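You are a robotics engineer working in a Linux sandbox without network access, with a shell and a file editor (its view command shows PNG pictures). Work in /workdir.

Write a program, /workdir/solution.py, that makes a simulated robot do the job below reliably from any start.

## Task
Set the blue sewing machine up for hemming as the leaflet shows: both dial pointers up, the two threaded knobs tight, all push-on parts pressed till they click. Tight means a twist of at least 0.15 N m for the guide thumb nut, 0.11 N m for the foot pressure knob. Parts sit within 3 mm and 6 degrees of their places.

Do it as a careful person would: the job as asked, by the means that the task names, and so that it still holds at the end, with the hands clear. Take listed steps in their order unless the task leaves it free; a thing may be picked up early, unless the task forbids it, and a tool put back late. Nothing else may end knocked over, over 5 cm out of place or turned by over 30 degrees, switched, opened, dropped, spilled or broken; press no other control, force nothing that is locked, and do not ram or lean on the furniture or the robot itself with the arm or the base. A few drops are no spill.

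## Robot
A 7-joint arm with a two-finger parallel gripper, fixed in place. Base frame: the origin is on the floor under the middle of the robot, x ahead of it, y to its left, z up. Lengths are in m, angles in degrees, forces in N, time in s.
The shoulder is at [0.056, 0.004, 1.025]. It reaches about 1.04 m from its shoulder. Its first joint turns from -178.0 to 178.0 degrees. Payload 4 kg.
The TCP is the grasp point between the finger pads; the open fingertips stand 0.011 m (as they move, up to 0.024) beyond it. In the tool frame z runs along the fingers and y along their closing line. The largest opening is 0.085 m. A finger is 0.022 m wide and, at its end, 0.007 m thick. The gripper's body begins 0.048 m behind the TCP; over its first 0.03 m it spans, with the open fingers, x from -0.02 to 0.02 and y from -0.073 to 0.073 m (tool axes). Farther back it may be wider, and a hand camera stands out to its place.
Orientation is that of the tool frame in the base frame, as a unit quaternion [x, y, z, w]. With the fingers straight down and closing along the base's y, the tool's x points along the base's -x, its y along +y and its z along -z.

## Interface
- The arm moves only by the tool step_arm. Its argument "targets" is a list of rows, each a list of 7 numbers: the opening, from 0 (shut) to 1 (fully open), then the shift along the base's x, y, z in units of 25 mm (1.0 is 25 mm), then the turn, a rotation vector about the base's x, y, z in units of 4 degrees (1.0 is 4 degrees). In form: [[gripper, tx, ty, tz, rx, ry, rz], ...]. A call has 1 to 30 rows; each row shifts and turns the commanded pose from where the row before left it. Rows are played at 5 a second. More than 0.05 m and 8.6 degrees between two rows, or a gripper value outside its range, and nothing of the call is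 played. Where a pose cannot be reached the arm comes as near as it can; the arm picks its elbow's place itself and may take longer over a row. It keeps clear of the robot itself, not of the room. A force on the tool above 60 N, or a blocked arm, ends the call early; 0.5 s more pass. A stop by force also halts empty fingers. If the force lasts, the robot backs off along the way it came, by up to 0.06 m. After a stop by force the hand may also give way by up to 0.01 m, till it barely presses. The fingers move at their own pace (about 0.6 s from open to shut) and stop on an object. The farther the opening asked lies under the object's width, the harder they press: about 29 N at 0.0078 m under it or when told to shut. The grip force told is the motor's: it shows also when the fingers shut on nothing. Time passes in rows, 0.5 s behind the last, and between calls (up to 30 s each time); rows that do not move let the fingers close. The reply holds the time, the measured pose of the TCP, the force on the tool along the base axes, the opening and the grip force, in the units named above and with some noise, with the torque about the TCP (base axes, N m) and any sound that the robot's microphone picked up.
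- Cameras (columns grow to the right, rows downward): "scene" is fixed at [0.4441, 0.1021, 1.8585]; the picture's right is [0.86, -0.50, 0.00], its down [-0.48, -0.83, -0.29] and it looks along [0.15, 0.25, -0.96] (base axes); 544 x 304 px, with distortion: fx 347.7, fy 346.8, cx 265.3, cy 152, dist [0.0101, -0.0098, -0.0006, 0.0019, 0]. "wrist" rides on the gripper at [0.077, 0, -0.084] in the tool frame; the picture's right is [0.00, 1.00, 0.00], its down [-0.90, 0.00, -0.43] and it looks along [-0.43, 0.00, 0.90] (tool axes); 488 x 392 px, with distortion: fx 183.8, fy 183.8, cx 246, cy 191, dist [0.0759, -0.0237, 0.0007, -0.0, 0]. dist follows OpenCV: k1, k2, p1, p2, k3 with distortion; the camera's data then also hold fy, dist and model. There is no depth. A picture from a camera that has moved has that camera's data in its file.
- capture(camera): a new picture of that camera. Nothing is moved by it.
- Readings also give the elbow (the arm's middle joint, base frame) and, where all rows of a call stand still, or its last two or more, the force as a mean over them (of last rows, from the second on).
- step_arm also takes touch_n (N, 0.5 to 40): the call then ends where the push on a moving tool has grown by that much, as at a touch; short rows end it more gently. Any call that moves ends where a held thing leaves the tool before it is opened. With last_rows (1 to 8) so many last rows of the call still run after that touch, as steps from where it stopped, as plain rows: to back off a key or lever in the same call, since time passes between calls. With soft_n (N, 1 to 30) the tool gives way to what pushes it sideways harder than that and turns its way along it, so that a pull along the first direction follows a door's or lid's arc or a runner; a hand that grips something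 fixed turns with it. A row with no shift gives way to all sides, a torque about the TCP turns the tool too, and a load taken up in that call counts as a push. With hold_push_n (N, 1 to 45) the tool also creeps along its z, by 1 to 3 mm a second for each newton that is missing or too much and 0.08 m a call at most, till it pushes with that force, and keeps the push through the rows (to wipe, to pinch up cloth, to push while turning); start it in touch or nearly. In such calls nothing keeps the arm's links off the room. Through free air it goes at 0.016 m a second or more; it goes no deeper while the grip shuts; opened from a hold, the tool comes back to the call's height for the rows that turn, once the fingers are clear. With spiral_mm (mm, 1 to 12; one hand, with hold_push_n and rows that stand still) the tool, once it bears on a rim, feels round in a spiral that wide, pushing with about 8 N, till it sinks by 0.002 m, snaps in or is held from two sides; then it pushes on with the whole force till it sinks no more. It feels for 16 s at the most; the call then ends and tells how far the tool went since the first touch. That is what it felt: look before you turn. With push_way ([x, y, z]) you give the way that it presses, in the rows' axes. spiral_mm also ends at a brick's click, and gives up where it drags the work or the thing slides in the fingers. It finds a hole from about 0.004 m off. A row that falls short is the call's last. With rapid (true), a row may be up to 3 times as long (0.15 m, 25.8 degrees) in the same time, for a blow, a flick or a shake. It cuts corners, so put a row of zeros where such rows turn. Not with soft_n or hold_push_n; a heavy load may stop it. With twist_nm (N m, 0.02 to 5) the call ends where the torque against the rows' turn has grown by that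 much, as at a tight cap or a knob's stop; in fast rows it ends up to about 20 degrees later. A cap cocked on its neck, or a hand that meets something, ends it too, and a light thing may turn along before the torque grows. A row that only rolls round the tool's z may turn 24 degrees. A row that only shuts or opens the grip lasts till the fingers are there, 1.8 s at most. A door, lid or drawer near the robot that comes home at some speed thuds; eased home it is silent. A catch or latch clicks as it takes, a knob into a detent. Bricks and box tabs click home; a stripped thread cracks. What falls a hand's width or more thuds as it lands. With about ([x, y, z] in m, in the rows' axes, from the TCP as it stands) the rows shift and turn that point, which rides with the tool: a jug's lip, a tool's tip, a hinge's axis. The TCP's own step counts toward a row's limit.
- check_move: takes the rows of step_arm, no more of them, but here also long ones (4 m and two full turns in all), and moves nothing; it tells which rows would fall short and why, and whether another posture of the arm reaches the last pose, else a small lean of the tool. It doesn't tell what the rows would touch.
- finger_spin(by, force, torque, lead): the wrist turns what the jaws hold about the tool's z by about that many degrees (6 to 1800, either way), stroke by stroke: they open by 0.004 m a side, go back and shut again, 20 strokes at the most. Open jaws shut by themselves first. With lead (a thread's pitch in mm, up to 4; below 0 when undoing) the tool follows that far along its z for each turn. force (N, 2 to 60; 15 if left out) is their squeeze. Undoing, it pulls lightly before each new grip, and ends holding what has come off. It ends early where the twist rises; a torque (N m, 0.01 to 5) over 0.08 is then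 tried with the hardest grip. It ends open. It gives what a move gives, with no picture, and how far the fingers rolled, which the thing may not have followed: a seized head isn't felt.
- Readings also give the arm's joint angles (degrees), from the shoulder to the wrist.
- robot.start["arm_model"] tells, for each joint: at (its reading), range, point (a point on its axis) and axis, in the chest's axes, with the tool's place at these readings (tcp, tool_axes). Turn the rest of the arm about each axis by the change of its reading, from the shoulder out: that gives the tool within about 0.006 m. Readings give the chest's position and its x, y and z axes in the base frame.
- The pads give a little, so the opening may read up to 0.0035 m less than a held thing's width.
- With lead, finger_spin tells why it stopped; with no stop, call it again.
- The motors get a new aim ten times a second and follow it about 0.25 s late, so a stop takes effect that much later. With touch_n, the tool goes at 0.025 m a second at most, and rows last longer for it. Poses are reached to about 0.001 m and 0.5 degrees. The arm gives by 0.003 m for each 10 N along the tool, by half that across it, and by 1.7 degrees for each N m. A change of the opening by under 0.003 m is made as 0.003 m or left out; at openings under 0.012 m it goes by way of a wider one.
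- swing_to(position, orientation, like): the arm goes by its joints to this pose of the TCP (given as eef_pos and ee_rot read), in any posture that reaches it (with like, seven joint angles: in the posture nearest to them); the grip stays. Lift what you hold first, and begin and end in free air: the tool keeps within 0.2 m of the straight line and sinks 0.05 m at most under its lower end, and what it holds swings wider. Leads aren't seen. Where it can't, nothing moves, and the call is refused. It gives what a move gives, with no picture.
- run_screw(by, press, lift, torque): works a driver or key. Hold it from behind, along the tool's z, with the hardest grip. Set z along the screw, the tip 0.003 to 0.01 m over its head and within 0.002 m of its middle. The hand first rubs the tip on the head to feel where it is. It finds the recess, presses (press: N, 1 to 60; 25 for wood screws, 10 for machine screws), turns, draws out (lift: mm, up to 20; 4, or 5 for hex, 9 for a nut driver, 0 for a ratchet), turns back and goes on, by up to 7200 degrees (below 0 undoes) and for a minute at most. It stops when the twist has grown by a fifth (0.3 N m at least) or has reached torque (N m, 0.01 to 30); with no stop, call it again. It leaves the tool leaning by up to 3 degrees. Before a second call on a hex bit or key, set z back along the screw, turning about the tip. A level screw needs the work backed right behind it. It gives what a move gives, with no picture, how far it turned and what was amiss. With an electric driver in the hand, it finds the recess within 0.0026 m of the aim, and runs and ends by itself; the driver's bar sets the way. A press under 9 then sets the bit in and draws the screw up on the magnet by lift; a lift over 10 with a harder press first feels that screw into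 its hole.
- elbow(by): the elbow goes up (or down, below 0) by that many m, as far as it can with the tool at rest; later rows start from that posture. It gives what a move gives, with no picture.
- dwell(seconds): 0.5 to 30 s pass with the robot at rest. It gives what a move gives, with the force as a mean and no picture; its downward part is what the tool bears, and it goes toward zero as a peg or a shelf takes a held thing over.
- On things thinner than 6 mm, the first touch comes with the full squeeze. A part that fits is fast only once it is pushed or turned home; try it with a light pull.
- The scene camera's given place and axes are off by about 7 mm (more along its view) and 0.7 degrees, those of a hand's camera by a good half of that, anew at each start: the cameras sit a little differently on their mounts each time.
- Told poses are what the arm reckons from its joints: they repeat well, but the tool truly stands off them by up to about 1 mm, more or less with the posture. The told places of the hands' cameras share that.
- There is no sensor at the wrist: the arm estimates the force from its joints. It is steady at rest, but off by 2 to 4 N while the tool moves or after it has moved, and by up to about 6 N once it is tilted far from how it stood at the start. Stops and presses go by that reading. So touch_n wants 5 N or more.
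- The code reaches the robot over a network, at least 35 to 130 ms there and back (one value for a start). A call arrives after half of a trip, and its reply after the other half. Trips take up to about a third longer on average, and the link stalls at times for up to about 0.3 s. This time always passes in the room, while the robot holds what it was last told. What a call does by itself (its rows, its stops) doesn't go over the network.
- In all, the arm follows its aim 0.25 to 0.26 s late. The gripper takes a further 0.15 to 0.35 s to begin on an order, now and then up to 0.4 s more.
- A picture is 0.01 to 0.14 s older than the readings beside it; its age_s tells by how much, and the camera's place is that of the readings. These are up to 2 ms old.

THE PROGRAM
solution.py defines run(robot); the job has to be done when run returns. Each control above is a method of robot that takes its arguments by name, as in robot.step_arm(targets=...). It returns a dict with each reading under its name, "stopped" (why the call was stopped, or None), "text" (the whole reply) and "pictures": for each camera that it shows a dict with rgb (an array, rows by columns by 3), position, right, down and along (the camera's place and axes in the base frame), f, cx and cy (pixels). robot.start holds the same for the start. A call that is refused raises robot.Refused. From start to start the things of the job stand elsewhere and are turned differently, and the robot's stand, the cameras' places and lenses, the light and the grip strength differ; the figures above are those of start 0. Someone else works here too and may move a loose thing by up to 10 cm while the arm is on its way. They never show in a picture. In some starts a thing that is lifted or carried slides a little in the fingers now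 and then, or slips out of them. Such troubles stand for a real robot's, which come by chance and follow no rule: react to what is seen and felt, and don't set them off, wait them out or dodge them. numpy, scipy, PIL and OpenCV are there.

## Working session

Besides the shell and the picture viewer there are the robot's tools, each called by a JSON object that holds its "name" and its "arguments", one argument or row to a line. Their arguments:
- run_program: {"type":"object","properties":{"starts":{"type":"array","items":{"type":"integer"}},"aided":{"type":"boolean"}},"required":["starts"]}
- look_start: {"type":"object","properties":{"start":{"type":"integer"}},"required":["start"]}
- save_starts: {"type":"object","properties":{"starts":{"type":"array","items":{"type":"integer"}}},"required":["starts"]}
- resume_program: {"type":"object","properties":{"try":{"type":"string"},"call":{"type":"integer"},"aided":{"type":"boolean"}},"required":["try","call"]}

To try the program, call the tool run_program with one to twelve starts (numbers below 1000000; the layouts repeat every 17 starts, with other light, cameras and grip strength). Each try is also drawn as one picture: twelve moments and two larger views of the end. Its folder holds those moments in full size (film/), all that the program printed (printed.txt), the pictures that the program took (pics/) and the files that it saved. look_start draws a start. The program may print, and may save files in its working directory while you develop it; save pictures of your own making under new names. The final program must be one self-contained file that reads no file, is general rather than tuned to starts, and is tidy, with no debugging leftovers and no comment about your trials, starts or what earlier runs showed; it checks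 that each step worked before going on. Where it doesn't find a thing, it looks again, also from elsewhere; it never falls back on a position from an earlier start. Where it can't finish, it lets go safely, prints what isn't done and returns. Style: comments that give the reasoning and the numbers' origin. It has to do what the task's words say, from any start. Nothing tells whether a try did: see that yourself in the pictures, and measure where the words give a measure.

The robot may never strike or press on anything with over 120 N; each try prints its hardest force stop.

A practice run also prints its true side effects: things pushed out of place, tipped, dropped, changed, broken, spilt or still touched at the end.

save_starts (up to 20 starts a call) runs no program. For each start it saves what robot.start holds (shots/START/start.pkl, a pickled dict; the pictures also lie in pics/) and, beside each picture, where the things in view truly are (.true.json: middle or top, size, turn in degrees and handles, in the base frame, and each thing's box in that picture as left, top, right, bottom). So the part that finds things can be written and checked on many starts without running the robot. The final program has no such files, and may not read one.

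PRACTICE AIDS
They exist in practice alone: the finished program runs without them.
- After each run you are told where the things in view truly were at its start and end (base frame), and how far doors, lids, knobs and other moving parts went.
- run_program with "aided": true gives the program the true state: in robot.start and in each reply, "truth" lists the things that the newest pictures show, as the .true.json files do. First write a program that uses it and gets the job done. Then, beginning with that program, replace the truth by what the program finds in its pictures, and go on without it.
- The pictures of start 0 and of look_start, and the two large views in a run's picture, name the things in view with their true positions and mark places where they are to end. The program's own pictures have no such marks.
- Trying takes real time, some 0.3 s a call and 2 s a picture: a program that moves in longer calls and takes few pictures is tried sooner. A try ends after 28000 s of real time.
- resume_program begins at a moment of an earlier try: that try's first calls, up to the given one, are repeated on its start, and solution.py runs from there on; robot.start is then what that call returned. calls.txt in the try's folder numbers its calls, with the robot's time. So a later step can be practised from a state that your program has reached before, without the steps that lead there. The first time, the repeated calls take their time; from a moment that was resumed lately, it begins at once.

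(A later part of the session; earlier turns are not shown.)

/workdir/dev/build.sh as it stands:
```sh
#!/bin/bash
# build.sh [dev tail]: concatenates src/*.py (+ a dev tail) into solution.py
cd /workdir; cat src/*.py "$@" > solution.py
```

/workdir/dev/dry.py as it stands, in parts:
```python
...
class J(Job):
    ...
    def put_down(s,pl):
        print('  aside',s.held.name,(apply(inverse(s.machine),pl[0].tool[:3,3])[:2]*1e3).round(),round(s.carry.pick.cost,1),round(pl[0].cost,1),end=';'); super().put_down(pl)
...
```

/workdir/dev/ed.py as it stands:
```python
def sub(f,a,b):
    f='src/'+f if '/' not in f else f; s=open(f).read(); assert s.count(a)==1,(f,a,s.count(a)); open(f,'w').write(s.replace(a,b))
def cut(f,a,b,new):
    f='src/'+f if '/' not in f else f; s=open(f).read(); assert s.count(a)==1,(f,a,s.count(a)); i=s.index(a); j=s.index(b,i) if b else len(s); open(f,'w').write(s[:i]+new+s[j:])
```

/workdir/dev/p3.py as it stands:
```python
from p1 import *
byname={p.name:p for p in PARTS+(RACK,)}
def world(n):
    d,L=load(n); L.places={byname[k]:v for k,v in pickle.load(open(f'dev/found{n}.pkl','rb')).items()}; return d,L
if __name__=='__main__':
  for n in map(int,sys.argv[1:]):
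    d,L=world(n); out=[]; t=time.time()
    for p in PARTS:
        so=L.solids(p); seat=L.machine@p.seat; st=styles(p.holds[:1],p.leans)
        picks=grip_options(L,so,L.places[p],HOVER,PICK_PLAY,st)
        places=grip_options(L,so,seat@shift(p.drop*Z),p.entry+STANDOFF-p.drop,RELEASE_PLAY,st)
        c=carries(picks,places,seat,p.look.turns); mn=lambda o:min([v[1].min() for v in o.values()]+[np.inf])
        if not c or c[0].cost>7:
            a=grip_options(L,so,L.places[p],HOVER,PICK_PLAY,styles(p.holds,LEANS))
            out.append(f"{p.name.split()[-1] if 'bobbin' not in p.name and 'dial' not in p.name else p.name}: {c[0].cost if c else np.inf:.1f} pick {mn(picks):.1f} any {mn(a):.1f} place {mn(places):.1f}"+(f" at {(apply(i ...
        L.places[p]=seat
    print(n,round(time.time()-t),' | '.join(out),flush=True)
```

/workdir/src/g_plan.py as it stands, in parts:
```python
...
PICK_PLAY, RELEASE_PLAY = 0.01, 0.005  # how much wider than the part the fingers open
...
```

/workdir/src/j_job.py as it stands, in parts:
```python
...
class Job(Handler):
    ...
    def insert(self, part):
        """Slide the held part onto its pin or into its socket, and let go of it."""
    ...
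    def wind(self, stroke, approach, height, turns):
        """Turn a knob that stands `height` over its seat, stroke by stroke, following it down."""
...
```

```bash
cd /workdir; export OMP_NUM_THREADS=1 OPENBLAS_NUM_THREADS=1; dev/build.sh; cat dev/dry.py; cat src/g_plan.py; cat src/h_lookout.py
```

```text
# kinematic dry run of the whole job (no contact, no vision); saves carry paths to v/a.png
from p3 import *
import solution as S
PATHS=[]
class Fake:
    class Refused(Exception): pass
    def __init__(s,n):
        s.start=pickle.load(open(f'shots/{n%17}/start.pkl','rb')); s.arm=Kinematics(s.start); s.q=np.array(s.start['joint angles'],float); s.g=OPEN; s.t=0; s.job=None; s.n=0; s.worst=(1,)
        s.T=s.arm.forward(s.q[None])[0][0]; s.carried=0
    def rep(s):
        s.n+=1; return {'eef_pos':s.T[:3,3].tolist(),'ee_rot':Rotation.from_matrix(s.T[:3,:3]).as_quat(),'joint angles':s.q.tolist(),'finger_gap':s.g,'wrist_force':[0,0,0],'text':'heard: snap' if s.job.held and s.job.held.clicks and s.job.inside else '','stopped':None,'time_s':s.t}
    def dwell(s,seconds): s.t+=seconds+0.3; return s.rep()
    def track(s,a):
        j=s.job
        if j.held: PATHS.append((PARTS.index(j.held),apply(inverse(j.machine),s.arm.forward(np.linspace(a,s.q,8))[0][:,:3,3])))
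    def swing_to(s,position,orientation,like):
        a=s.q; s.t+=1+np.abs(np.array(like)-s.q).max()/30; s.q=np.array(like); s.T=s.arm.forward(s.q[None])[0][0]; s.track(a); return s.rep()
    def step_arm(s,targets,about=None,**k):
        for r in targets:
            r=np.array(r); assert np.linalg.norm(r[1:4])*0.025<=0.05*(3 if k.get('rapid') else 1) and np.linalg.norm(r[4:])*4<=8.6*(3 if k.get('rapid') else 1),r
            if k.get('touch_n')==7 and not s.job.held and s.g==0: r=r*(1-0.005/0.025)
            s.T[:3,3]+=r[1:4]*0.025; s.T[:3,:3]=Rotation.from_rotvec(r[4:]*4,degrees=True).as_matrix()@s.T[:3,:3]; s.t+=0.2
            a=s.q; s.q=s.arm.refine(s.q[None],s.T[None],3)[0]; s.track(a)
        s.g=targets[-1][0]*OPEN
        if s.g==0 and s.job.w: s.g=s.job.w
        s.t+=0.7; return s.rep()
class J(Job):
    w=0
    def survey(s): pass
    def snap(s): return None
    def turn_in_hand(s): return 0.0
    def spot_again(s,p,v): return s.places[p]
    def confirm(s,p): s.w=s.opening-PICK_PLAY; return np.eye(4)
    def touches(s,p): s.w=0; return super().touches(p)
    def put_down(s,pl):
        print('  aside',s.held.name,(apply(inverse(s.machine),pl[0].tool[:3,3])[:2]*1e3).round(),round(s.carry.pick.cost,1),round(pl[0].cost,1),end=';'); super().put_down(pl)
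    def drag_cover(s,a,w):
        super().drag_cover(a,w); print('  drag',(w@s.machine[:3,:3]*1e3).round(),end=';')
    def stroke_plan(s,p):
        r=super().stroke_plan(p); print(f'  stroke {len(r[0])-1}/{angle_between(r[0][0][:3,2],-Z):.0f}/{r[1].cost:.1f}',end=';'); return r
    def see_through(s,name,f,*a):
        s.heard=''
        try: f(*a); return True
        except Trouble as t: print(name,t); raise SystemError
def plot():
    im=np.full((560,1400,3),255,np.uint8)
    top=lambda p:(int((p[0]+.55)*700),int((.3-p[1])*700)); fr=lambda p:(int(700+(p[0]+.55)*700),int((.7-p[2])*700))
    for s in MACHINE:
        c=cloud([s]); a,b=c.min(0),c.max(0); cv2.rectangle(im,top(a),top(b),(0,0,0),1); cv2.rectangle(im,fr(a),fr(b),(0,0,0),1)
    cv2.line(im,top((-.55,-.3)),top((.45,-.3)),(0,0,0),2)
    for k,P in PATHS:
        col=(255,0,0) if k<5 else (0,150,0) if k<8 else (0,0,255)
        for p,q in zip(P,P[1:]): cv2.line(im,top(p),top(q),col,1); cv2.line(im,fr(p),fr(q),col,1)
    cv2.imwrite('v/a.png',im[:,:,::-1])
if __name__=='__main__':
  for n in map(int,sys.argv[1:]):
    d,L=world(n); f=Fake(n); j=J(f); f.job=j; j.machine=L.machine; j.places=L.places; t=time.time(); print(n,end='')
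    try: j.run()
    except SystemError: pass
    print(' =>',len(j.fitted),round(f.t),f.n,'cpu',round(time.time()-t),flush=True)
  plot()


# ------------------------------------------------------------ choosing grips

HOVER = 0.055  # from this far over a part the wrist camera sees it beyond the fingertips
STANDOFF = 0.025  # a held part waits this far before its pin or socket
PICK_PLAY, RELEASE_PLAY = 0.01, 0.005  # how much wider than the part the fingers open


@dataclass(eq=False)
class Style:
    """How the hand stands on a part: its pose for each side from which it may come."""
    width: float
    sides: tuple
    grasps: np.ndarray
    cost: float = 0.0


@dataclass
class Approach:
    """The hand coming in on a straight line."""
    cost: float
    tool: np.ndarray  # its pose at the end
    way: np.ndarray  # from there back to the beginning
    gap: float  # between the fingers
    posture: np.ndarray  # the joints at the beginning


@dataclass
class Carry:
    """One way to take a part, with the approaches by which it can then be delivered."""
    width: float
    grasp: np.ndarray  # the tool in the frame of the part, once that is between the pads
    pick: Approach
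    places: list  # the cheapest first

    @property
    def cost(self):
        return self.pick.cost + self.places[0].cost


def styles(holds, leans):
    return [Style(hold.width, hold.sides, hold.grasps(lean, aside), (lean / 56) ** 2 + 2 * bool(aside))
            for hold in holds for lean in leans
            for aside in (0.0, hold.play, -hold.play)[:3 if hold.play and abs(lean) <= 30 else 1]]


def spun(grasp, width):
    """The style of a grip that is already given, turned all round about z."""
    return Style(width, ALL_ROUND, turn(Z, np.array(ALL_ROUND, float)) @ grasp)


def approaches(motion, solids, frame, distance, play, choice, roll=0.0):
    """For each style and each side, the approach down the z of a part's frame, if there is one.
    Those that leave the hand little room, or have failed, cost more. With `roll`, one finger goes lower."""
    near = [solid for solid in solids[1:] if solid.distance(frame[:3, 3]) < 0.2 + distance]
    found = {}
    for style in choice:
        gap = style.width + play
        tips, body = cloud(fingers(gap), 0.006), cloud(hand_body(gap))
        pads = shift((fingertip(gap) - 0.005) * Z)
        grasps = style.grasps @ pads @ turn(X, roll) @ inverse(pads)
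        ways = np.stack([frame @ shift(share * distance * Z) @ grasps for share in (1, 0.5, 0)], 1)
        q, costs = motion.rate(solids, ways)
        for k in np.flatnonzero(np.isfinite(costs)):
            room = distance_to(near + solids[:1], apply(ways[k], body)).min() - 0.003
            if room >= 0:
                room = min(room, distance_to(near + solids[:bool(roll)], apply(ways[k], tips)).min() + 0.0005)
            if room >= 0:
                cost = (costs[k] + style.cost + bool(roll) + np.interp(room, (0, 0.002, 0.006, 0.012), (5, 2, 0.75, 0))
                        + 3 * sum(apart(ways[k, -1], tool) < 0.004 for tool in motion.dead_ends))
                found.setdefault(style, {})[k] = Approach(cost, ways[k, -1], distance * frame[:3, 2], gap, q[k])
    return found


def by_cost(things):
    return sorted(things, key=lambda thing: thing.cost)


def listed(options):
    """The approaches of all styles, the cheapest first."""
    return by_cost(approach for sides in options.values() for approach in sides.values())


def cheapest(options, count):
    """Keep only the styles with the cheapest approaches."""
    return dict(sorted(options.items(), key=lambda pair: min(a.cost for a in pair[1].values()))[:count])


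def carries(part, picks, places):
    """Join the approaches at both ends, the cheapest first. A part may be taken from one side
    and delivered from another if it looks the same after that turn."""
    found = []
    for style in (style for style in picks if style in places):
        joined = [Carry(style.width, inverse(part.inner) @ style.grasps[a], pick,
                        by_cost(place for b, place in places[style].items()
                                if (style.sides[b] - style.sides[a]) % (part.look.turns or 1) == 0))
                  for a, pick in picks[style].items()]
        found += by_cost(carry for carry in joined if carry.places)[:3]
    return by_cost(found)


# -------------------------------------------------------------- looking round

# The joints but the first, for a look at all that is 0.4 to 0.8 m from the shoulder.
OVERLOOK = (5, 0, 75, 0, 80, 0)
# Places of the camera, in the machine's frame, from which the table is seen twice over.
SURVEY = ((-0.16, -0.2), (-0.38, -0.2), (-0.58, -0.1), (-0.4, 0.0), (-0.3, 0.13), (-0.1, 0.12),
          (0.08, 0.12), (0.27, 0.12), (0.24, -0.04), (0.26, -0.22), (0.05, -0.21))
REGION = (-0.54, 0.38), (-0.34, 0.27)  # where parts are sought, in the machine's frame
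# A part that has fallen may roll farther over the table, or stay on the machine's bed or top.
DECKS = (box((-0.75, 0.42), (-0.31, 0.35), (-0.01, 0)), box((-0.189, 0.113), (-0.123, 0.044), (0, BED)),
         box((-0.166, -0.119), (-0.1063, -0.0507), (0, WELL_RIM)), box((-0.169, RIGHT), (FRONT, 0.037), (BED, TOP)))
# Looks at the machine with the hand turned tell the camera's errors from the machine's pose.
CROSS_LOOKS = (((0.05, -0.1), 180), ((-0.12, -0.12), -60), ((-0.15, -0.06), 0))


def slab(height):
    """The table, and whatever may stand on it up to this height."""
    return box((-1.5, 1.5), (-1.5, 1.5), (0, TABLE + height))


class Lookout(Motion):
    """Knows where the machine and the parts are, and keeps that up to date."""

    def __init__(self, robot):
        super().__init__(robot)
        self.machine = None
        self.mount = np.eye(4)  # how the wrist camera truly sits
        self.table = None  # the shades of the bare table
        self.places = {}  # the pose of each part that is neither lost nor in the hand
        self.last_seen = {}  # the pose in which each lost part went missing
        self.fitted = []  # the parts that are on the machine
        self.first_views = []  # those of the survey
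        self.first_places = {}  # where the survey saw the parts
        self.doubts = []  # sightings that have led to nothing

    def solids(self, but=None):
        """All that is in the way; the table comes first."""
        return ([slab(0.0)] + [solid.placed(self.machine) for solid in MACHINE + FITTINGS + FURNITURE]
                + [solid for part, pose in self.places.items() if part is not but for solid in part.at(pose)])

    def snap(self):
        self.call("dwell", seconds=0.5)  # lets the arm settle and gives a fresh reading
        picture = self.robot.capture(camera="wrist")["pictures"]["wrist"]
        return View(picture, self.reading, self.mount)

    def look_from(self, spot, lowest=0.27, azimuth=90):
        """Look down from over a spot in the machine's frame, as low and as steeply as the
        arm can. Gives a list with the view, or an empty one if there is no way."""
        # No part is taller than 0.1 m, and the look has to stay possible once all are fitted.
        solids = self.solids() + [slab(0.1)] * (not self.places)
        seats = [solid for part in PARTS for solid in part.at(self.machine @ part.seat)]
        choices = np.array([(height, azimuth + twist, lean) for height in lowest + 0.04 * np.arange(6)
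                            for twist in range(-60, 61, 20) for lean in range(-45, 16, 10)])
        height, twist, lean = choices.T
        tools = self.machine @ pointing_down(twist, lean)
        eyes = apply(self.machine, np.c_[np.tile(spot, (len(tools), 1)), height])
        tools[:, :3, 3] = eyes - tools[:, :3, :3] @ CAMERA[:3, 3]
        q, cost = self.rate(solids, tools[:, None])
        cost += 15 * height + ((lean + 12) / 20) ** 2 + ((twist - azimuth) / 45) ** 2
        points = cloud(fingers(OPEN) + hand_body(OPEN), 0.016)
        cost[distance_to(solids + seats, apply(tools, points)).min(1) < 0.03] = np.inf
        for best in np.argsort(cost)[:3]:
            if np.isfinite(cost[best]) and self.travel(solids, tools[best], q[best]):
                self.grip(OPEN)
                return [self.snap()]
        return []

    def look_again(self, part, earlier):
        """Repeat one of the survey's views, and mark what is new in it. Gives a list as above."""
        if not self.travel(self.solids(), earlier.tool, earlier.posture):
            return []
        self.grip(OPEN)
        view = self.snap()
        if part in self.first_places:
            view.compare(earlier, part.at(self.first_places[part]))
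        return [view]

    def find_machine(self):
        """Look down from high up: first where the scene camera sees the most blue, then to either side."""
        scene = View(self.robot.capture(camera="scene")["pictures"]["scene"])
        bearing = heading(bluest_place(scene) - self.arm.shoulder)
        self.grip(OPEN)
        for aside in (0, -35, 35, -70, 70, -105, 105, -140, 140):
            posture = np.array([bearing + aside, *OVERLOOK])
            if abs(posture[0]) < 115 and self.travel([slab(0.28)], self.arm.forward(posture[None])[0][0], posture):
                view = self.snap()
                score, pose = spot_machine(view)
                pose, mount, share = calibrate([view], pose, np.eye(4), (6, 4, 2))
                if score > 0.45 and share > 0.4:
                    self.machine, self.mount = pose, mount
                    return
        raise Trouble("the sewing machine was not found")

    def survey(self):
        """Look the whole table over, and calibrate the camera with all these views."""
        self.find_machine()
        views = self.look_from((-0.03, -0.04), lowest=0.39)
        for spot in SURVEY:
            views += self.look_from(spot)
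        for spot, azimuth in CROSS_LOOKS:
            views += self.look_from(spot, azimuth=azimuth)
        self.machine, self.mount, _ = calibrate(views, self.machine, self.mount, (6, 3, 1.5, 1.5))
        for view in views:
            view.mask_hand()
        self.table = table_shades(views, self.machine)
        finder = Finder(views, self.machine, *REGION, [solid.placed(self.machine) for solid in MACHINE], self.table)
        self.places = assign([sighting for part in PARTS for foot in {part.rests, 0.0}
                              for sighting in finder.search(part, foot)])
        if POST in self.places and SPOOL_PIN in self.places:
            post, pin = (self.places[part][:3, 3] for part in PEGGED)
            self.places[RACK] = flat_pose(*(post + pin)[:2] / 2, self.machine[2, 3], heading(pin - post))
        self.first_views, self.first_places = views, dict(self.places)

    def on_pin(self, part, pose, play=0.004):
        """Whether a part at this pose has reached its pin or its socket."""
        x, y, z = apply(inverse(self.machine @ part.seat), pose[:3, 3])
        return np.hypot(x, y) < 0.006 and z < part.entry + play

    def stance(self, part, pose=None):
        """The way in which a part lies (as it is, or at another pose), and the frame of that stance."""
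        pose = self.places[part] if pose is None else pose
        tilt = angle_between(pose[:3, 2], Z) * (not self.on_pin(part, pose))
        stance = min(STANCES[part], key=lambda stance: abs(angle_between(stance.inner[:3, 2], Z) - tilt))
        return stance, pose @ inverse(stance.inner)

    def lies_level(self, part, pose=None):
        return angle_between(self.stance(part, pose)[1][:3, 2], Z) < 3

    def lose(self, part, pose):
        self.places.pop(part, None)
        self.last_seen[part] = pose
        if part in self.fitted:
            self.fitted.remove(part)

    def doubt(self, part):
        """The part may not be where or how it was seen: seek it anew, and trust that sighting less."""
        self.doubts.append(Sighting(*self.stance(part), 0.0))
        self.lose(part, self.places[part])

    def trust(self, part, sighting):
        """A sighting's score, less for each time that the like of it has led to nothing, and less
        the farther the part would have had to tip since it was lost."""
        stance, pose = sighting.part, sighting.pose
        failures = sum(
            doubt.part is stance and np.linalg.norm((doubt.pose - pose)[:3, 3] * [1, 1, 3]) < 0.012
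            and (not stance.keyed or angle_between(doubt.pose[:3, 0], pose[:3, 0]) < 30) for doubt in self.doubts)
        tip = angle_between((pose @ stance.inner)[:3, 2], self.last_seen.get(part, self.machine)[:3, 2])
        return sighting.score * 0.6 ** failures * (1 - 0.2 * tip / 180)

    def take_as_fitted(self, part):
        self.places[part] = self.machine @ part.seat
        self.fitted.append(part)

    def screens(self, part, ground):
        """What may hide a part that lies at the height of `ground` from the camera."""
        solids = [solid.placed(self.machine) for solid in MACHINE] + [
            solid for other, pose in self.places.items() if other is not part for solid in other.at(pose)]
        return [solid for solid in solids if cloud([solid], 1.0)[:, 2].max() > ground + 0.003]

    def sightings(self, part, views, where, within):
        """The best sighting of a part for each place near `where`, the likeliest first. It may lie
        in any way on the table, the machine, the rack or the top cover, or have landed on its seat."""
        decks = [solid.placed(self.machine) for solid in DECKS] + [
            solid for other in (RACK, COVER) if other in self.places for solid in other.at(self.places[other])]
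        found = []
        for share in (0, 0.5, 1):
            seat = self.machine @ part.seat @ shift(share * min(part.entry, 0.012) * Z)
            if np.linalg.norm((seat[:3, 3] - where)[:2]) < within + 0.01:
                found.append(judge(part, seat, views, self.screens(part, seat[2, 3] + part.height), self.table))
        for deck in decks:
            frame, edge = deck.frame @ shift(deck.half[2] * Z), deck.half[:2, None]
            limits = np.clip(apply(inverse(frame), where)[:2, None] + [-within, within], -edge, edge)
            if np.ptp(limits, axis=1).min() == 0:
                continue
            limits += np.array([-1, 1]) * (max(part.radius, part.height) + 0.01)
            screens = self.screens(part, frame[2, 3])
            finder = Finder(views, frame, *limits, screens, self.table)
            # The post and the spool pin stand only in the rack's holes.
            foot = self.machine[2, 3] + part.rests - frame[2, 3] if part in PEGGED else 0.0
            for stance in STANCES[part] if foot > -0.02 else STANCES[part][1:]:
                found += [sighting for sighting in finder.search(stance, foot * (stance is part), 24)
                          if deck.distance(sighting.pose[:3, 3]) < 0.004 + abs(foot)
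                          and np.abs((sighting.middle - where)[:2]).max() < within + 0.005
                          and distance_to(screens, sighting.middle[None])[0] > 0]
        best = []
        for sighting in sorted(found, key=lambda sighting: -self.trust(part, sighting)):
            if all(np.linalg.norm((sighting.middle - other.middle)[:2]) > 0.02 for other in best):
                best.append(sighting)
        return best

    def polish(self, part, sighting, views):
        """Try whether a sighting fits better end for end, or leaning on something."""
        stance, pose, screens = sighting.part, sighting.pose, self.screens(part, sighting.middle[2] + 0.012)
        if stance is not part and stance.keyed:
            turned = shift(sighting.middle) @ turn(Z, 180.0) @ shift(-sighting.middle) @ pose
            sighting = max(sighting, judge(stance, turned, views, screens, self.table),
                           key=lambda sighting: self.trust(part, sighting))
        leaning = judge(stance, sighting.pose, views, screens, self.table, leaning=True)
        return leaning if leaning.score > sighting.score + 0.1 else sighting

    def look_closer(self, part, rough):
        """A sighting as it stands after looks from four sides, as near as the hand can get."""
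        x, y, z = apply(inverse(self.machine), rough.middle)
        views = [view for offset in ((-0.05, -0.04), (-0.05, 0.04), (0.05, 0.04), (0.05, -0.04))
                 for view in self.look_from(np.add((x, y), offset), 0.17 + z)]
        for fine in self.sightings(part, views, rough.middle, 0.012)[:1] if views else ():
            fine = self.polish(part, fine, views)
            if fine.score > rough.score / 2:
                return replace(fine, score=(2 * fine.score + rough.score) / 3)
        return replace(rough, score=rough.score * 0.6)

    def search(self, part):
        """Seek a lost part among what has changed since the survey: first round where it went missing,
        then everywhere. What does not show plainly is looked at from close by."""
        where, views, tried = self.last_seen.get(part, self.machine)[:3, 3], [], []
        looks = sorted(self.first_views, key=lambda view: np.linalg.norm((view.eye - where)[:2]))
        for some, within in ((looks[:4], 0.16), (looks[4:], 2.0)):
            views += [view for look in some for view in self.look_again(part, look)]
            for rough in self.sightings(part, views, where, within)[:3] if views else ():
                trust = self.trust(part, rough)
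                if trust > 2 * CONVINCING:
                    return self.accept(part, self.polish(part, rough, views))
                if trust > CONVINCING / 2 and all(np.linalg.norm(rough.middle - other.middle) > 0.015 for other in tried):
                    tried.append(self.look_closer(part, rough))
                    if self.trust(part, tried[-1]) > 1.2 * CONVINCING:
                        return self.accept(part, tried[-1])
        tried = [sighting for sighting in tried if self.trust(part, sighting) > CONVINCING / 2]
        if not tried:
            raise Trouble("it was not found")
        return self.accept(part, max(tried, key=lambda sighting: self.trust(part, sighting)))

    def accept(self, part, sighting):
        self.places[part] = sighting.pose @ sighting.part.inner
        if self.on_pin(part, self.places[part]):
            self.take_as_fitted(part)

    def spot_again(self, part, view):
        """The pose of a loose part as this view shows it, or None if it is not where it was.
        Where the view cannot tell, the known pose stands."""
        stance, frame = self.stance(part)
        screens = self.screens(part, frame[2, 3] + 0.012)
        if (angle_between(view.eye - frame[:3, 3], frame[:3, 2]) > 55
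                or view.sees(apply(frame, stance.look.face), screens).mean() < 0.4):
            return self.places[part]
        best = judge(stance, frame, [view], screens, self.table)
        if best.score < 2 * CONVINCING:
            span = (-stance.radius - 0.02, stance.radius + 0.02)
            others = [sighting for sighting in Finder([view], frame, span, span, screens, self.table).search(stance, 0.0)
                      if np.linalg.norm(sighting.pose[:3, 3] - frame[:3, 3]) < 0.012
                      and sighting.score > best.score + 0.1]
            best = others[0] if others else best
        if best.score < 0.6 * CONVINCING:
            return None if stance is part and self.lies_level(part) else self.places[part]
        return (best.pose if stance.keyed else shift((best.pose - frame)[:3, 3]) @ frame) @ stance.inner
```

```bash
cd /workdir; export OMP_NUM_THREADS=1 OPENBLAS_NUM_THREADS=1; (python3 dev/dry.py 17 18 19 20 21 22 23 24 25 > /tmp/dryA.txt 2>&1 &) ; (python3 dev/dry.py 26 27 28 29 30 31 32 33 > /tmp/dryB.txt 2>&1 &); cat src/c_motion.py; sleep 500; cat /tmp/dryA.txt /tmp/dryB.txt
```

```text
# ------------------------------------------------------------------- motion

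ROOMY = 0.022  # swing_to strays from the joints' straight line, so it needs this much room


def high_posture(bearing, roll):
    """The hand high over the table's near edge, where it can swing and turn freely."""
    return np.array([bearing, 12, 0, 72, 0, 85, roll])


class Motion:
    """Moves the arm among known solids and keeps its latest readings."""

    def __init__(self, robot):
        self.robot = robot
        self.reading = robot.start
        self.arm = Kinematics(robot.start)
        self.opening = OPEN  # the opening that is asked for
        self.load = []  # solids of the held part, in the tool frame
        self.dead_ends = []  # tool poses at which something has gone wrong

    @property
    def tool(self):
        pose = shift(self.reading["eef_pos"])
        pose[:3, :3] = Rotation.from_quat(self.reading["ee_rot"]).as_matrix()
        return pose

    @property
    def joints(self):
        return np.array(self.reading["joint angles"])

    @property
    def gap(self):
        return self.reading["finger_gap"]

    @property
    def force(self):
        return np.array(self.reading["wrist_force"])

    @property
    def hand_points(self):
        """The hand with what it holds, in the tool frame."""
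        return cloud(fingers(self.gap) + hand_body(self.gap) + self.load, 0.014)

    def call(self, control, **arguments):
        self.reading = getattr(self.robot, control)(**arguments)
        return self.reading["stopped"]

    def play(self, rows, **options):
        """Play rows of (shift in m, rotation vector in degrees); tells why they stopped."""
        targets = [[self.opening / OPEN, *map(float, row[:3] / 0.025), *map(float, row[3:] / 4)]
                   for row in rows]
        for first in range(0, len(targets), 30):
            stopped = self.call("step_arm", targets=targets[first:first + 30], **options)
            if stopped:
                return stopped
        return None

    def rest(self, rows=1, **options):
        return self.play(np.zeros((rows, 6)), **options)

    def grip(self, opening):
        opening = float(np.clip(opening, 0, OPEN))
        if opening != self.opening:
            self.opening = opening
            self.rest()

    def follow(self, poses, begin=None, **options):
        """Go through the poses, one a row. Rows count from the commanded pose, which has to be
        given as `begin` where a load has pushed the tool off it."""
        poses = np.array([self.tool if begin is None else begin, *poses])
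        spins = Rotation.from_matrix(poses[1:, :3, :3] @ np.swapaxes(poses[:-1, :3, :3], 1, 2))
        rows = np.hstack([np.diff(poses[:, :3, 3], axis=0), spins.as_rotvec(degrees=True)])
        return self.play(rows, **options)

    def straight(self, target, stride=0.02, **options):
        """Go to a pose in a straight line, `stride` m a row."""
        tool = self.tool
        spin = Rotation.from_matrix(target[:3, :3] @ tool[:3, :3].T).as_rotvec(degrees=True)
        way = np.r_[target[:3, 3] - tool[:3, 3], spin]
        count = int(max(np.linalg.norm(way[:3]) / stride, np.linalg.norm(spin) / 8)) + 1
        return self.play(np.tile(way / count, (count, 1)), **options)

    def warily(self, target, limit):
        """A straight move that ends at a touch of about `limit` N; easing a push is no touch."""
        return self.straight(target, touch_n=min(40.0, limit + float(np.linalg.norm(self.force))))

    def reach(self, target, within=0.0004, tries=2, **options):
        """A straight move through free air that has to arrive."""
        for _ in range(tries):
            if apart(self.tool, target) > within and self.straight(target, **options):
                raise Trouble("the hand met something on its way")
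        if apart(self.tool, target) > within + 0.003:
            raise Trouble("the hand fell short of its pose")

    def clearance(self, solids, q, points):
        tools = self.arm.forward(q)[0]
        return np.minimum(distance_to(solids, apply(tools, points)).min(1),
                          self.arm.link_clearance(solids, q))

    def rate(self, solids, ways):
        """The best posture and its cost for each way (n x k poses, joined by straight moves)."""
        q, cost = self.arm.postures(ways.reshape(-1, 4, 4))
        q, cost = q.reshape(*ways.shape[:2], -1, 7), cost.reshape(*ways.shape[:2], -1).max(1)
        cost[np.ptp(q, axis=1).max(-1) > 100] = np.inf  # a joint would pass through its end
        for _ in range(4):
            best = cost.argmin(1)
            chosen = q[np.arange(len(q)), :, best]
            room = self.arm.link_clearance(solids, chosen.reshape(-1, 7)).reshape(len(q), -1).min(1)
            costs = np.where(room > 0.006, cost.min(1), np.inf)
            cost[room <= 0.006, best[room <= 0.006]] = np.inf
        return chosen[:, 0], costs

    def straight_ways_out(self, q):
        """Chains of postures that lead up, and back along the hand, while the arm reaches."""
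        tool = self.arm.forward(q[None])[0][0]
        for way, count in ((Z, 7), (unit(Z - 2 * tool[:3, 2]), 4)):
            chain = [q]
            for step in range(1, count + 1):
                chain.append(self.arm.refine(chain[-1][None], (shift(0.05 * step * way) @ tool)[None])[0])
            yield [posture for posture in chain[1:] if posture[3] > 12]

    def winding_ways_out(self, solids, q, points):
        """Chains of small joint moves, each the best of many for height and room."""
        chance = np.random.default_rng(0)
        for liking in (1.5, 4.0):
            chain, room = [q], self.clearance(solids, q[None], points)[0]
            while len(chain) < 30 and self.arm.forward(chain[-1][None])[0][0, 2, 3] < TABLE + 0.36:
                moves = chance.normal(size=(60, 7)) * [0.6, 1, 1, 2, 2, 2, 4] * np.clip(room / 0.007, 1, 3)
                tries = np.clip(chain[-1] + moves, self.arm.range[:, 0] + 5, self.arm.range[:, 1] - 5)
                tries[:, 3] = np.maximum(tries[:, 3], 14)
                rooms = self.clearance(solids, tries, points)
                worth = self.arm.forward(tries)[0][:, 2, 3] + liking * np.minimum(rooms, 0.03)
                for best in np.argsort(-worth)[:10]:
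                    between = np.linspace(chain[-1], tries[best], 5)[1:]
                    if self.clearance(solids, between, points).min() > min(room - 0.0005, 0.005):
                        chain, room = chain + [tries[best]], rooms[best]
                        break
                else:
                    break
            yield chain[1:]

    def route(self, solids, begin, goal, points):
        """Legs (posture, posture, roomy) that lead from one posture to another by joint moves
        on which the tool's points stay clear, or None. Narrow places are left in short steps."""
        chains = []
        for ways_out in (self.straight_ways_out, lambda q: self.winding_ways_out(solids, q, points)):
            chains += [(end, chain) for end, q in enumerate((begin, goal)) for chain in ways_out(q)]
            legs = self.shortest(solids, [begin, goal], chains, points)
            if legs:
                return legs
        return None

    def junctions(self, ends):
        """Postures in free air by which the arm may go from one end to the other."""
        return [high_posture(heading(tool[:3, 3] - self.arm.shoulder), end[6])
                for tool in self.arm.forward(ends)[0] for end in ends]

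    def toll(self, q):
        """By how much more than its length a way through these postures counts."""
        return np.zeros(len(q))

    def shortest(self, solids, nodes, chains, points):
        """The shortest free way between two postures, over the chains and the junctions."""
        steps = set()
        for last, chain in chains:
            for posture in chain:
                steps |= {(last, len(nodes)), (len(nodes), last)}
                last, nodes = len(nodes), nodes + [posture]
        nodes = np.vstack(nodes + self.junctions(np.array(nodes[:2])))
        length = np.linalg.norm((nodes[:, None] - nodes) * [1, 1, 1, 1, 0.6, 0.6, 0.4], axis=2) + 15
        room = self.clearance(solids, nodes, points)
        # A quick look a third of the way from either end rules most legs out.
        thirds = ((2 * nodes[:, None] + nodes) / 3).reshape(-1, 7)
        tolls = self.toll(thirds).reshape(length.shape)
        fare = length * (1 + (tolls + tolls.T) / 2)
        price = fare + 150 * (np.minimum.outer(room, room) < ROOMY)
        blocked = self.clearance(solids, thirds, points[::len(points) // 25]).reshape(price.shape) < 0.01
        price[blocked | blocked.T] = np.inf
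        for leg in steps:
            price[leg] = fare[leg] * (1 - 10 / length[leg])
        roomy = {}
        while True:
            total, before = dijkstra(price, indices=0, return_predecessors=True)
            if not np.isfinite(total[1]):
                return None
            path = [1]
            while path[0]:
                path.insert(0, before[path[0]])
            legs = list(zip(path, path[1:]))
            unchecked = [leg for leg in legs if leg not in roomy]
            if not unchecked:
                return [(nodes[a], nodes[b], roomy[a, b]) for a, b in legs]
            a, b = unchecked[0]
            q = np.linspace(nodes[a], nodes[b], int(length[a, b] / 2.5) + 3)
            rooms = self.clearance(solids, q[::3], points[::5])
            if rooms.min() > 0.01 or (a, b) in steps:
                rooms = self.clearance(solids, q, points)
            roomy[a, b] = rooms.min() >= ROOMY and (a, b) not in steps
            if (a, b) in steps:
                needed = min(0.002, room[a] - 0.002 if a < 2 else 1, room[b] - 0.002 if b < 2 else 1)
            else:
                needed = 0.01
                price[a, b] = fare[a, b] + (0 if roomy[a, b] else 150)
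            if rooms.min() < needed:
                price[a, b] = price[b, a] = np.inf

    def travel(self, solids, target, posture):
        """Go to a pose in the given posture. False, with nothing moved, if there is no way."""
        goal = self.arm.refine(posture[None], target[None])[0]
        legs, pending = self.route(solids, self.joints, goal, self.hand_points), []
        if legs is None:
            return False
        for a, b, roomy in legs:
            # With a load, swing_to may go a way of its own; short swings keep it near the planned one.
            stops = np.linspace(a, b, int(np.abs(b - a).max() / 35) + 2)
            for begin, end in zip(stops, stops[1:]):
                if roomy:
                    self.glide(pending)
                    pending = []
                if not (roomy and self.swing(end)):
                    pending.append((begin, end))
        self.glide(pending)
        self.reach(target)
        return True

    def swing(self, q):
        """Go to a posture by the joints; False if the robot's own planner declines."""
        pose = self.arm.forward(q[None])[0][0]
        try:
            stopped = self.call("swing_to", position=pose[:3, 3].tolist(), like=q.tolist(),
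                                orientation=Rotation.from_matrix(pose[:3, :3]).as_quat().tolist())
        except self.robot.Refused:
            return False
        if stopped:
            raise Trouble("the arm met something on its way")
        return True

    def glide(self, moves):
        """Lead the tool, row by row, along the way that these joint moves would take it."""
        poses = []
        for a, b in moves:
            fine = self.arm.forward(np.linspace(a, b, 21))[0]
            steps = np.linalg.norm(np.diff(fine[:, :3, 3], axis=0), axis=1) / 0.026
            spins = Rotation.from_matrix(fine[1:, :3, :3] @ np.swapaxes(fine[:-1, :3, :3], 1, 2))
            count = int(20 * max(steps.max(), np.degrees(spins.magnitude().max()) / 7)) + 1
            if not poses:
                self.reach(fine[0], within=0.004)
            poses.extend(self.arm.forward(np.linspace(a, b, count + 1)[1:])[0])
        if poses and self.follow(poses):
            raise Trouble("the hand met something on its way")
17  aside guide thumb nut [-420. -235.] 4.9 0.0;  stroke 12/36/2.0;guide thumb nut the pads did not keep hold of it
 => 5 252 161 cpu 42
18  stroke 12/36/2.0;guide thumb nut the pads did not keep hold of it
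 => 5 198 134 cpu 31
19  stroke 12/36/2.0;guide thumb nut the pads did not keep hold of it
 => 5 240 153 cpu 23
20  stroke 12/36/2.0;guide thumb nut the pads did not keep hold of it
 => 5 223 145 cpu 26
21  stroke 12/36/2.0;guide thumb nut the pads did not keep hold of it
 => 5 229 149 cpu 29
22  stroke 11/24/2.0;guide thumb nut the pads did not keep hold of it
 => 5 213 134 cpu 23
23  stroke 12/36/2.4;guide thumb nut the pads did not keep hold of it
 => 5 245 151 cpu 26
24  stroke 12/36/2.0;guide thumb nut the pads did not keep hold of it
 => 5 224 146 cpu 26
25  aside hem guide [-358. -235.] 0.0 0.0;  stroke 12/36/2.1;guide thumb nut the pads did not keep hold of it
 => 5 203 141 cpu 23
26  stroke 12/36/2.1;guide thumb nut the pads did not keep hold of it
 => 5 181 124 cpu 35
27  aside hem guide [ 231. -134.] 0.2 0.2;  stroke 12/36/2.2;guide thumb nut the pads did not keep hold of it
 => 5 238 158 cpu 43
28  stroke 12/36/2.0;guide thumb nut the pads did not keep hold of it
 => 5 230 151 cpu 35
29  stroke 12/30/5.1;guide thumb nut the pads did not keep hold of it
 => 5 182 125 cpu 26
30  stroke 12/36/2.0;guide thumb nut the pads did not keep hold of it
 => 5 219 145 cpu 38
31  stroke 12/30/4.8;guide thumb nut the pads did not keep hold of it
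 => 5 173 122 cpu 20
32  stroke 11/24/2.2;guide thumb nut the pads did not keep hold of it
 => 5 202 135 cpu 26
33  stroke 12/36/2.0;guide thumb nut the pads did not keep hold of it
 => 5 225 143 cpu 24
```

```bash
cd /workdir; export OMP_NUM_THREADS=1 OPENBLAS_NUM_THREADS=1; python3 - <<'E'
import sys; sys.path.insert(0,'dev')
from ed import *
sub('dev/dry.py',"    def put_down(s,pl):","    def wind(s,st,a,h,t):\n        s.w=a.gap-PICK_PLAY; super().wind(st,a,h,t); s.w=0\n    def put_down(s,pl):")
E
(python3 dev/dry.py 17 18 19 20 21 22 23 24 25 > /tmp/dryA.txt 2>&1 &) ; (python3 dev/dry.py 26 27 28 29 30 31 32 33 > /tmp/dryB.txt 2>&1 &); sleep 570; cat /tmp/dryA.txt /tmp/dryB.txt
```

```text
17  aside guide thumb nut [-420. -235.] 4.9 0.0;  stroke 12/36/2.0;  aside small handwheel [ 205. -232.] 0.2 0.2;  stroke 12/0/0.8;The machine is set up.
 => 17 817 506 cpu 113
18  stroke 12/36/2.0;  aside small handwheel [-425.   90.] 1.3 0.4;  stroke 12/12/0.7;  aside hemming thread spool [  61. -249.] 1.7 1.1;The machine is set up.
 => 17 803 502 cpu 127
19  stroke 12/36/2.0;  stroke 12/12/0.7;The machine is set up.
 => 17 766 479 cpu 83
20  stroke 12/36/2.0;  stroke 12/0/0.8;The machine is set up.
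 => 17 748 460 cpu 88
21  stroke 12/36/2.0;  aside small handwheel [-428.  -83.] 2.7 0.7;  stroke 12/12/0.7;The machine is set up.
 => 17 747 467 cpu 77
26  stroke 12/36/2.1;  drag [ -2. -35.   0.];  stroke 12/0/0.8;The machine is set up.
 => 17 669 431 cpu 113
27  aside hem guide [ 231. -134.] 0.2 0.2;  stroke 12/36/2.2;  stroke 12/12/0.8;  aside hemming thread spool [-223. -238.] 6.0 2.0;The machine is set up.
 => 17 783 497 cpu 119
28  stroke 12/36/2.0;  stroke 12/0/0.8;The machine is set up.
 => 17 697 445 cpu 89
29  stroke 12/30/5.1;  stroke 12/12/0.7;The machine is set up.
 => 17 669 432 cpu 94
30  stroke 12/36/2.0;  aside small handwheel [-419.   41.] 1.3 0.0;  stroke 12/12/0.7;  aside spool felt [-417.  -57.] 5.5 2.3;The machine is set up.
 => 17 843 523 cpu 97
```

```bash
cd /workdir; dev/build.sh dev/tail.py; rm -rf src_043; cp -r src src_043; cat /tmp/dryA.txt /tmp/dryB.txt | tail -30
```

```text
17  aside guide thumb nut [-420. -235.] 4.9 0.0;  stroke 12/36/2.0;  aside small handwheel [ 205. -232.] 0.2 0.2;  stroke 12/0/0.8;The machine is set up.
 => 17 817 506 cpu 113
18  stroke 12/36/2.0;  aside small handwheel [-425.   90.] 1.3 0.4;  stroke 12/12/0.7;  aside hemming thread spool [  61. -249.] 1.7 1.1;The machine is set up.
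 => 17 803 502 cpu 127
19  stroke 12/36/2.0;  stroke 12/12/0.7;The machine is set up.
 => 17 766 479 cpu 83
20  stroke 12/36/2.0;  stroke 12/0/0.8;The machine is set up.
 => 17 748 460 cpu 88
21  stroke 12/36/2.0;  aside small handwheel [-428.  -83.] 2.7 0.7;  stroke 12/12/0.7;The machine is set up.
 => 17 747 467 cpu 77
26  stroke 12/36/2.1;  drag [ -2. -35.   0.];  stroke 12/0/0.8;The machine is set up.
 => 17 669 431 cpu 113
27  aside hem guide [ 231. -134.] 0.2 0.2;  stroke 12/36/2.2;  stroke 12/12/0.8;  aside hemming thread spool [-223. -238.] 6.0 2.0;The machine is set up.
 => 17 783 497 cpu 119
28  stroke 12/36/2.0;  stroke 12/0/0.8;The machine is set up.
 => 17 697 445 cpu 89
29  stroke 12/30/5.1;  stroke 12/12/0.7;The machine is set up.
 => 17 669 432 cpu 94
30  stroke 12/36/2.0;  aside small handwheel [-419.   41.] 1.3 0.0;  stroke 12/12/0.7;  aside spool felt [-417.  -57.] 5.5 2.3;The machine is set up.
 => 17 843 523 cpu 97
```

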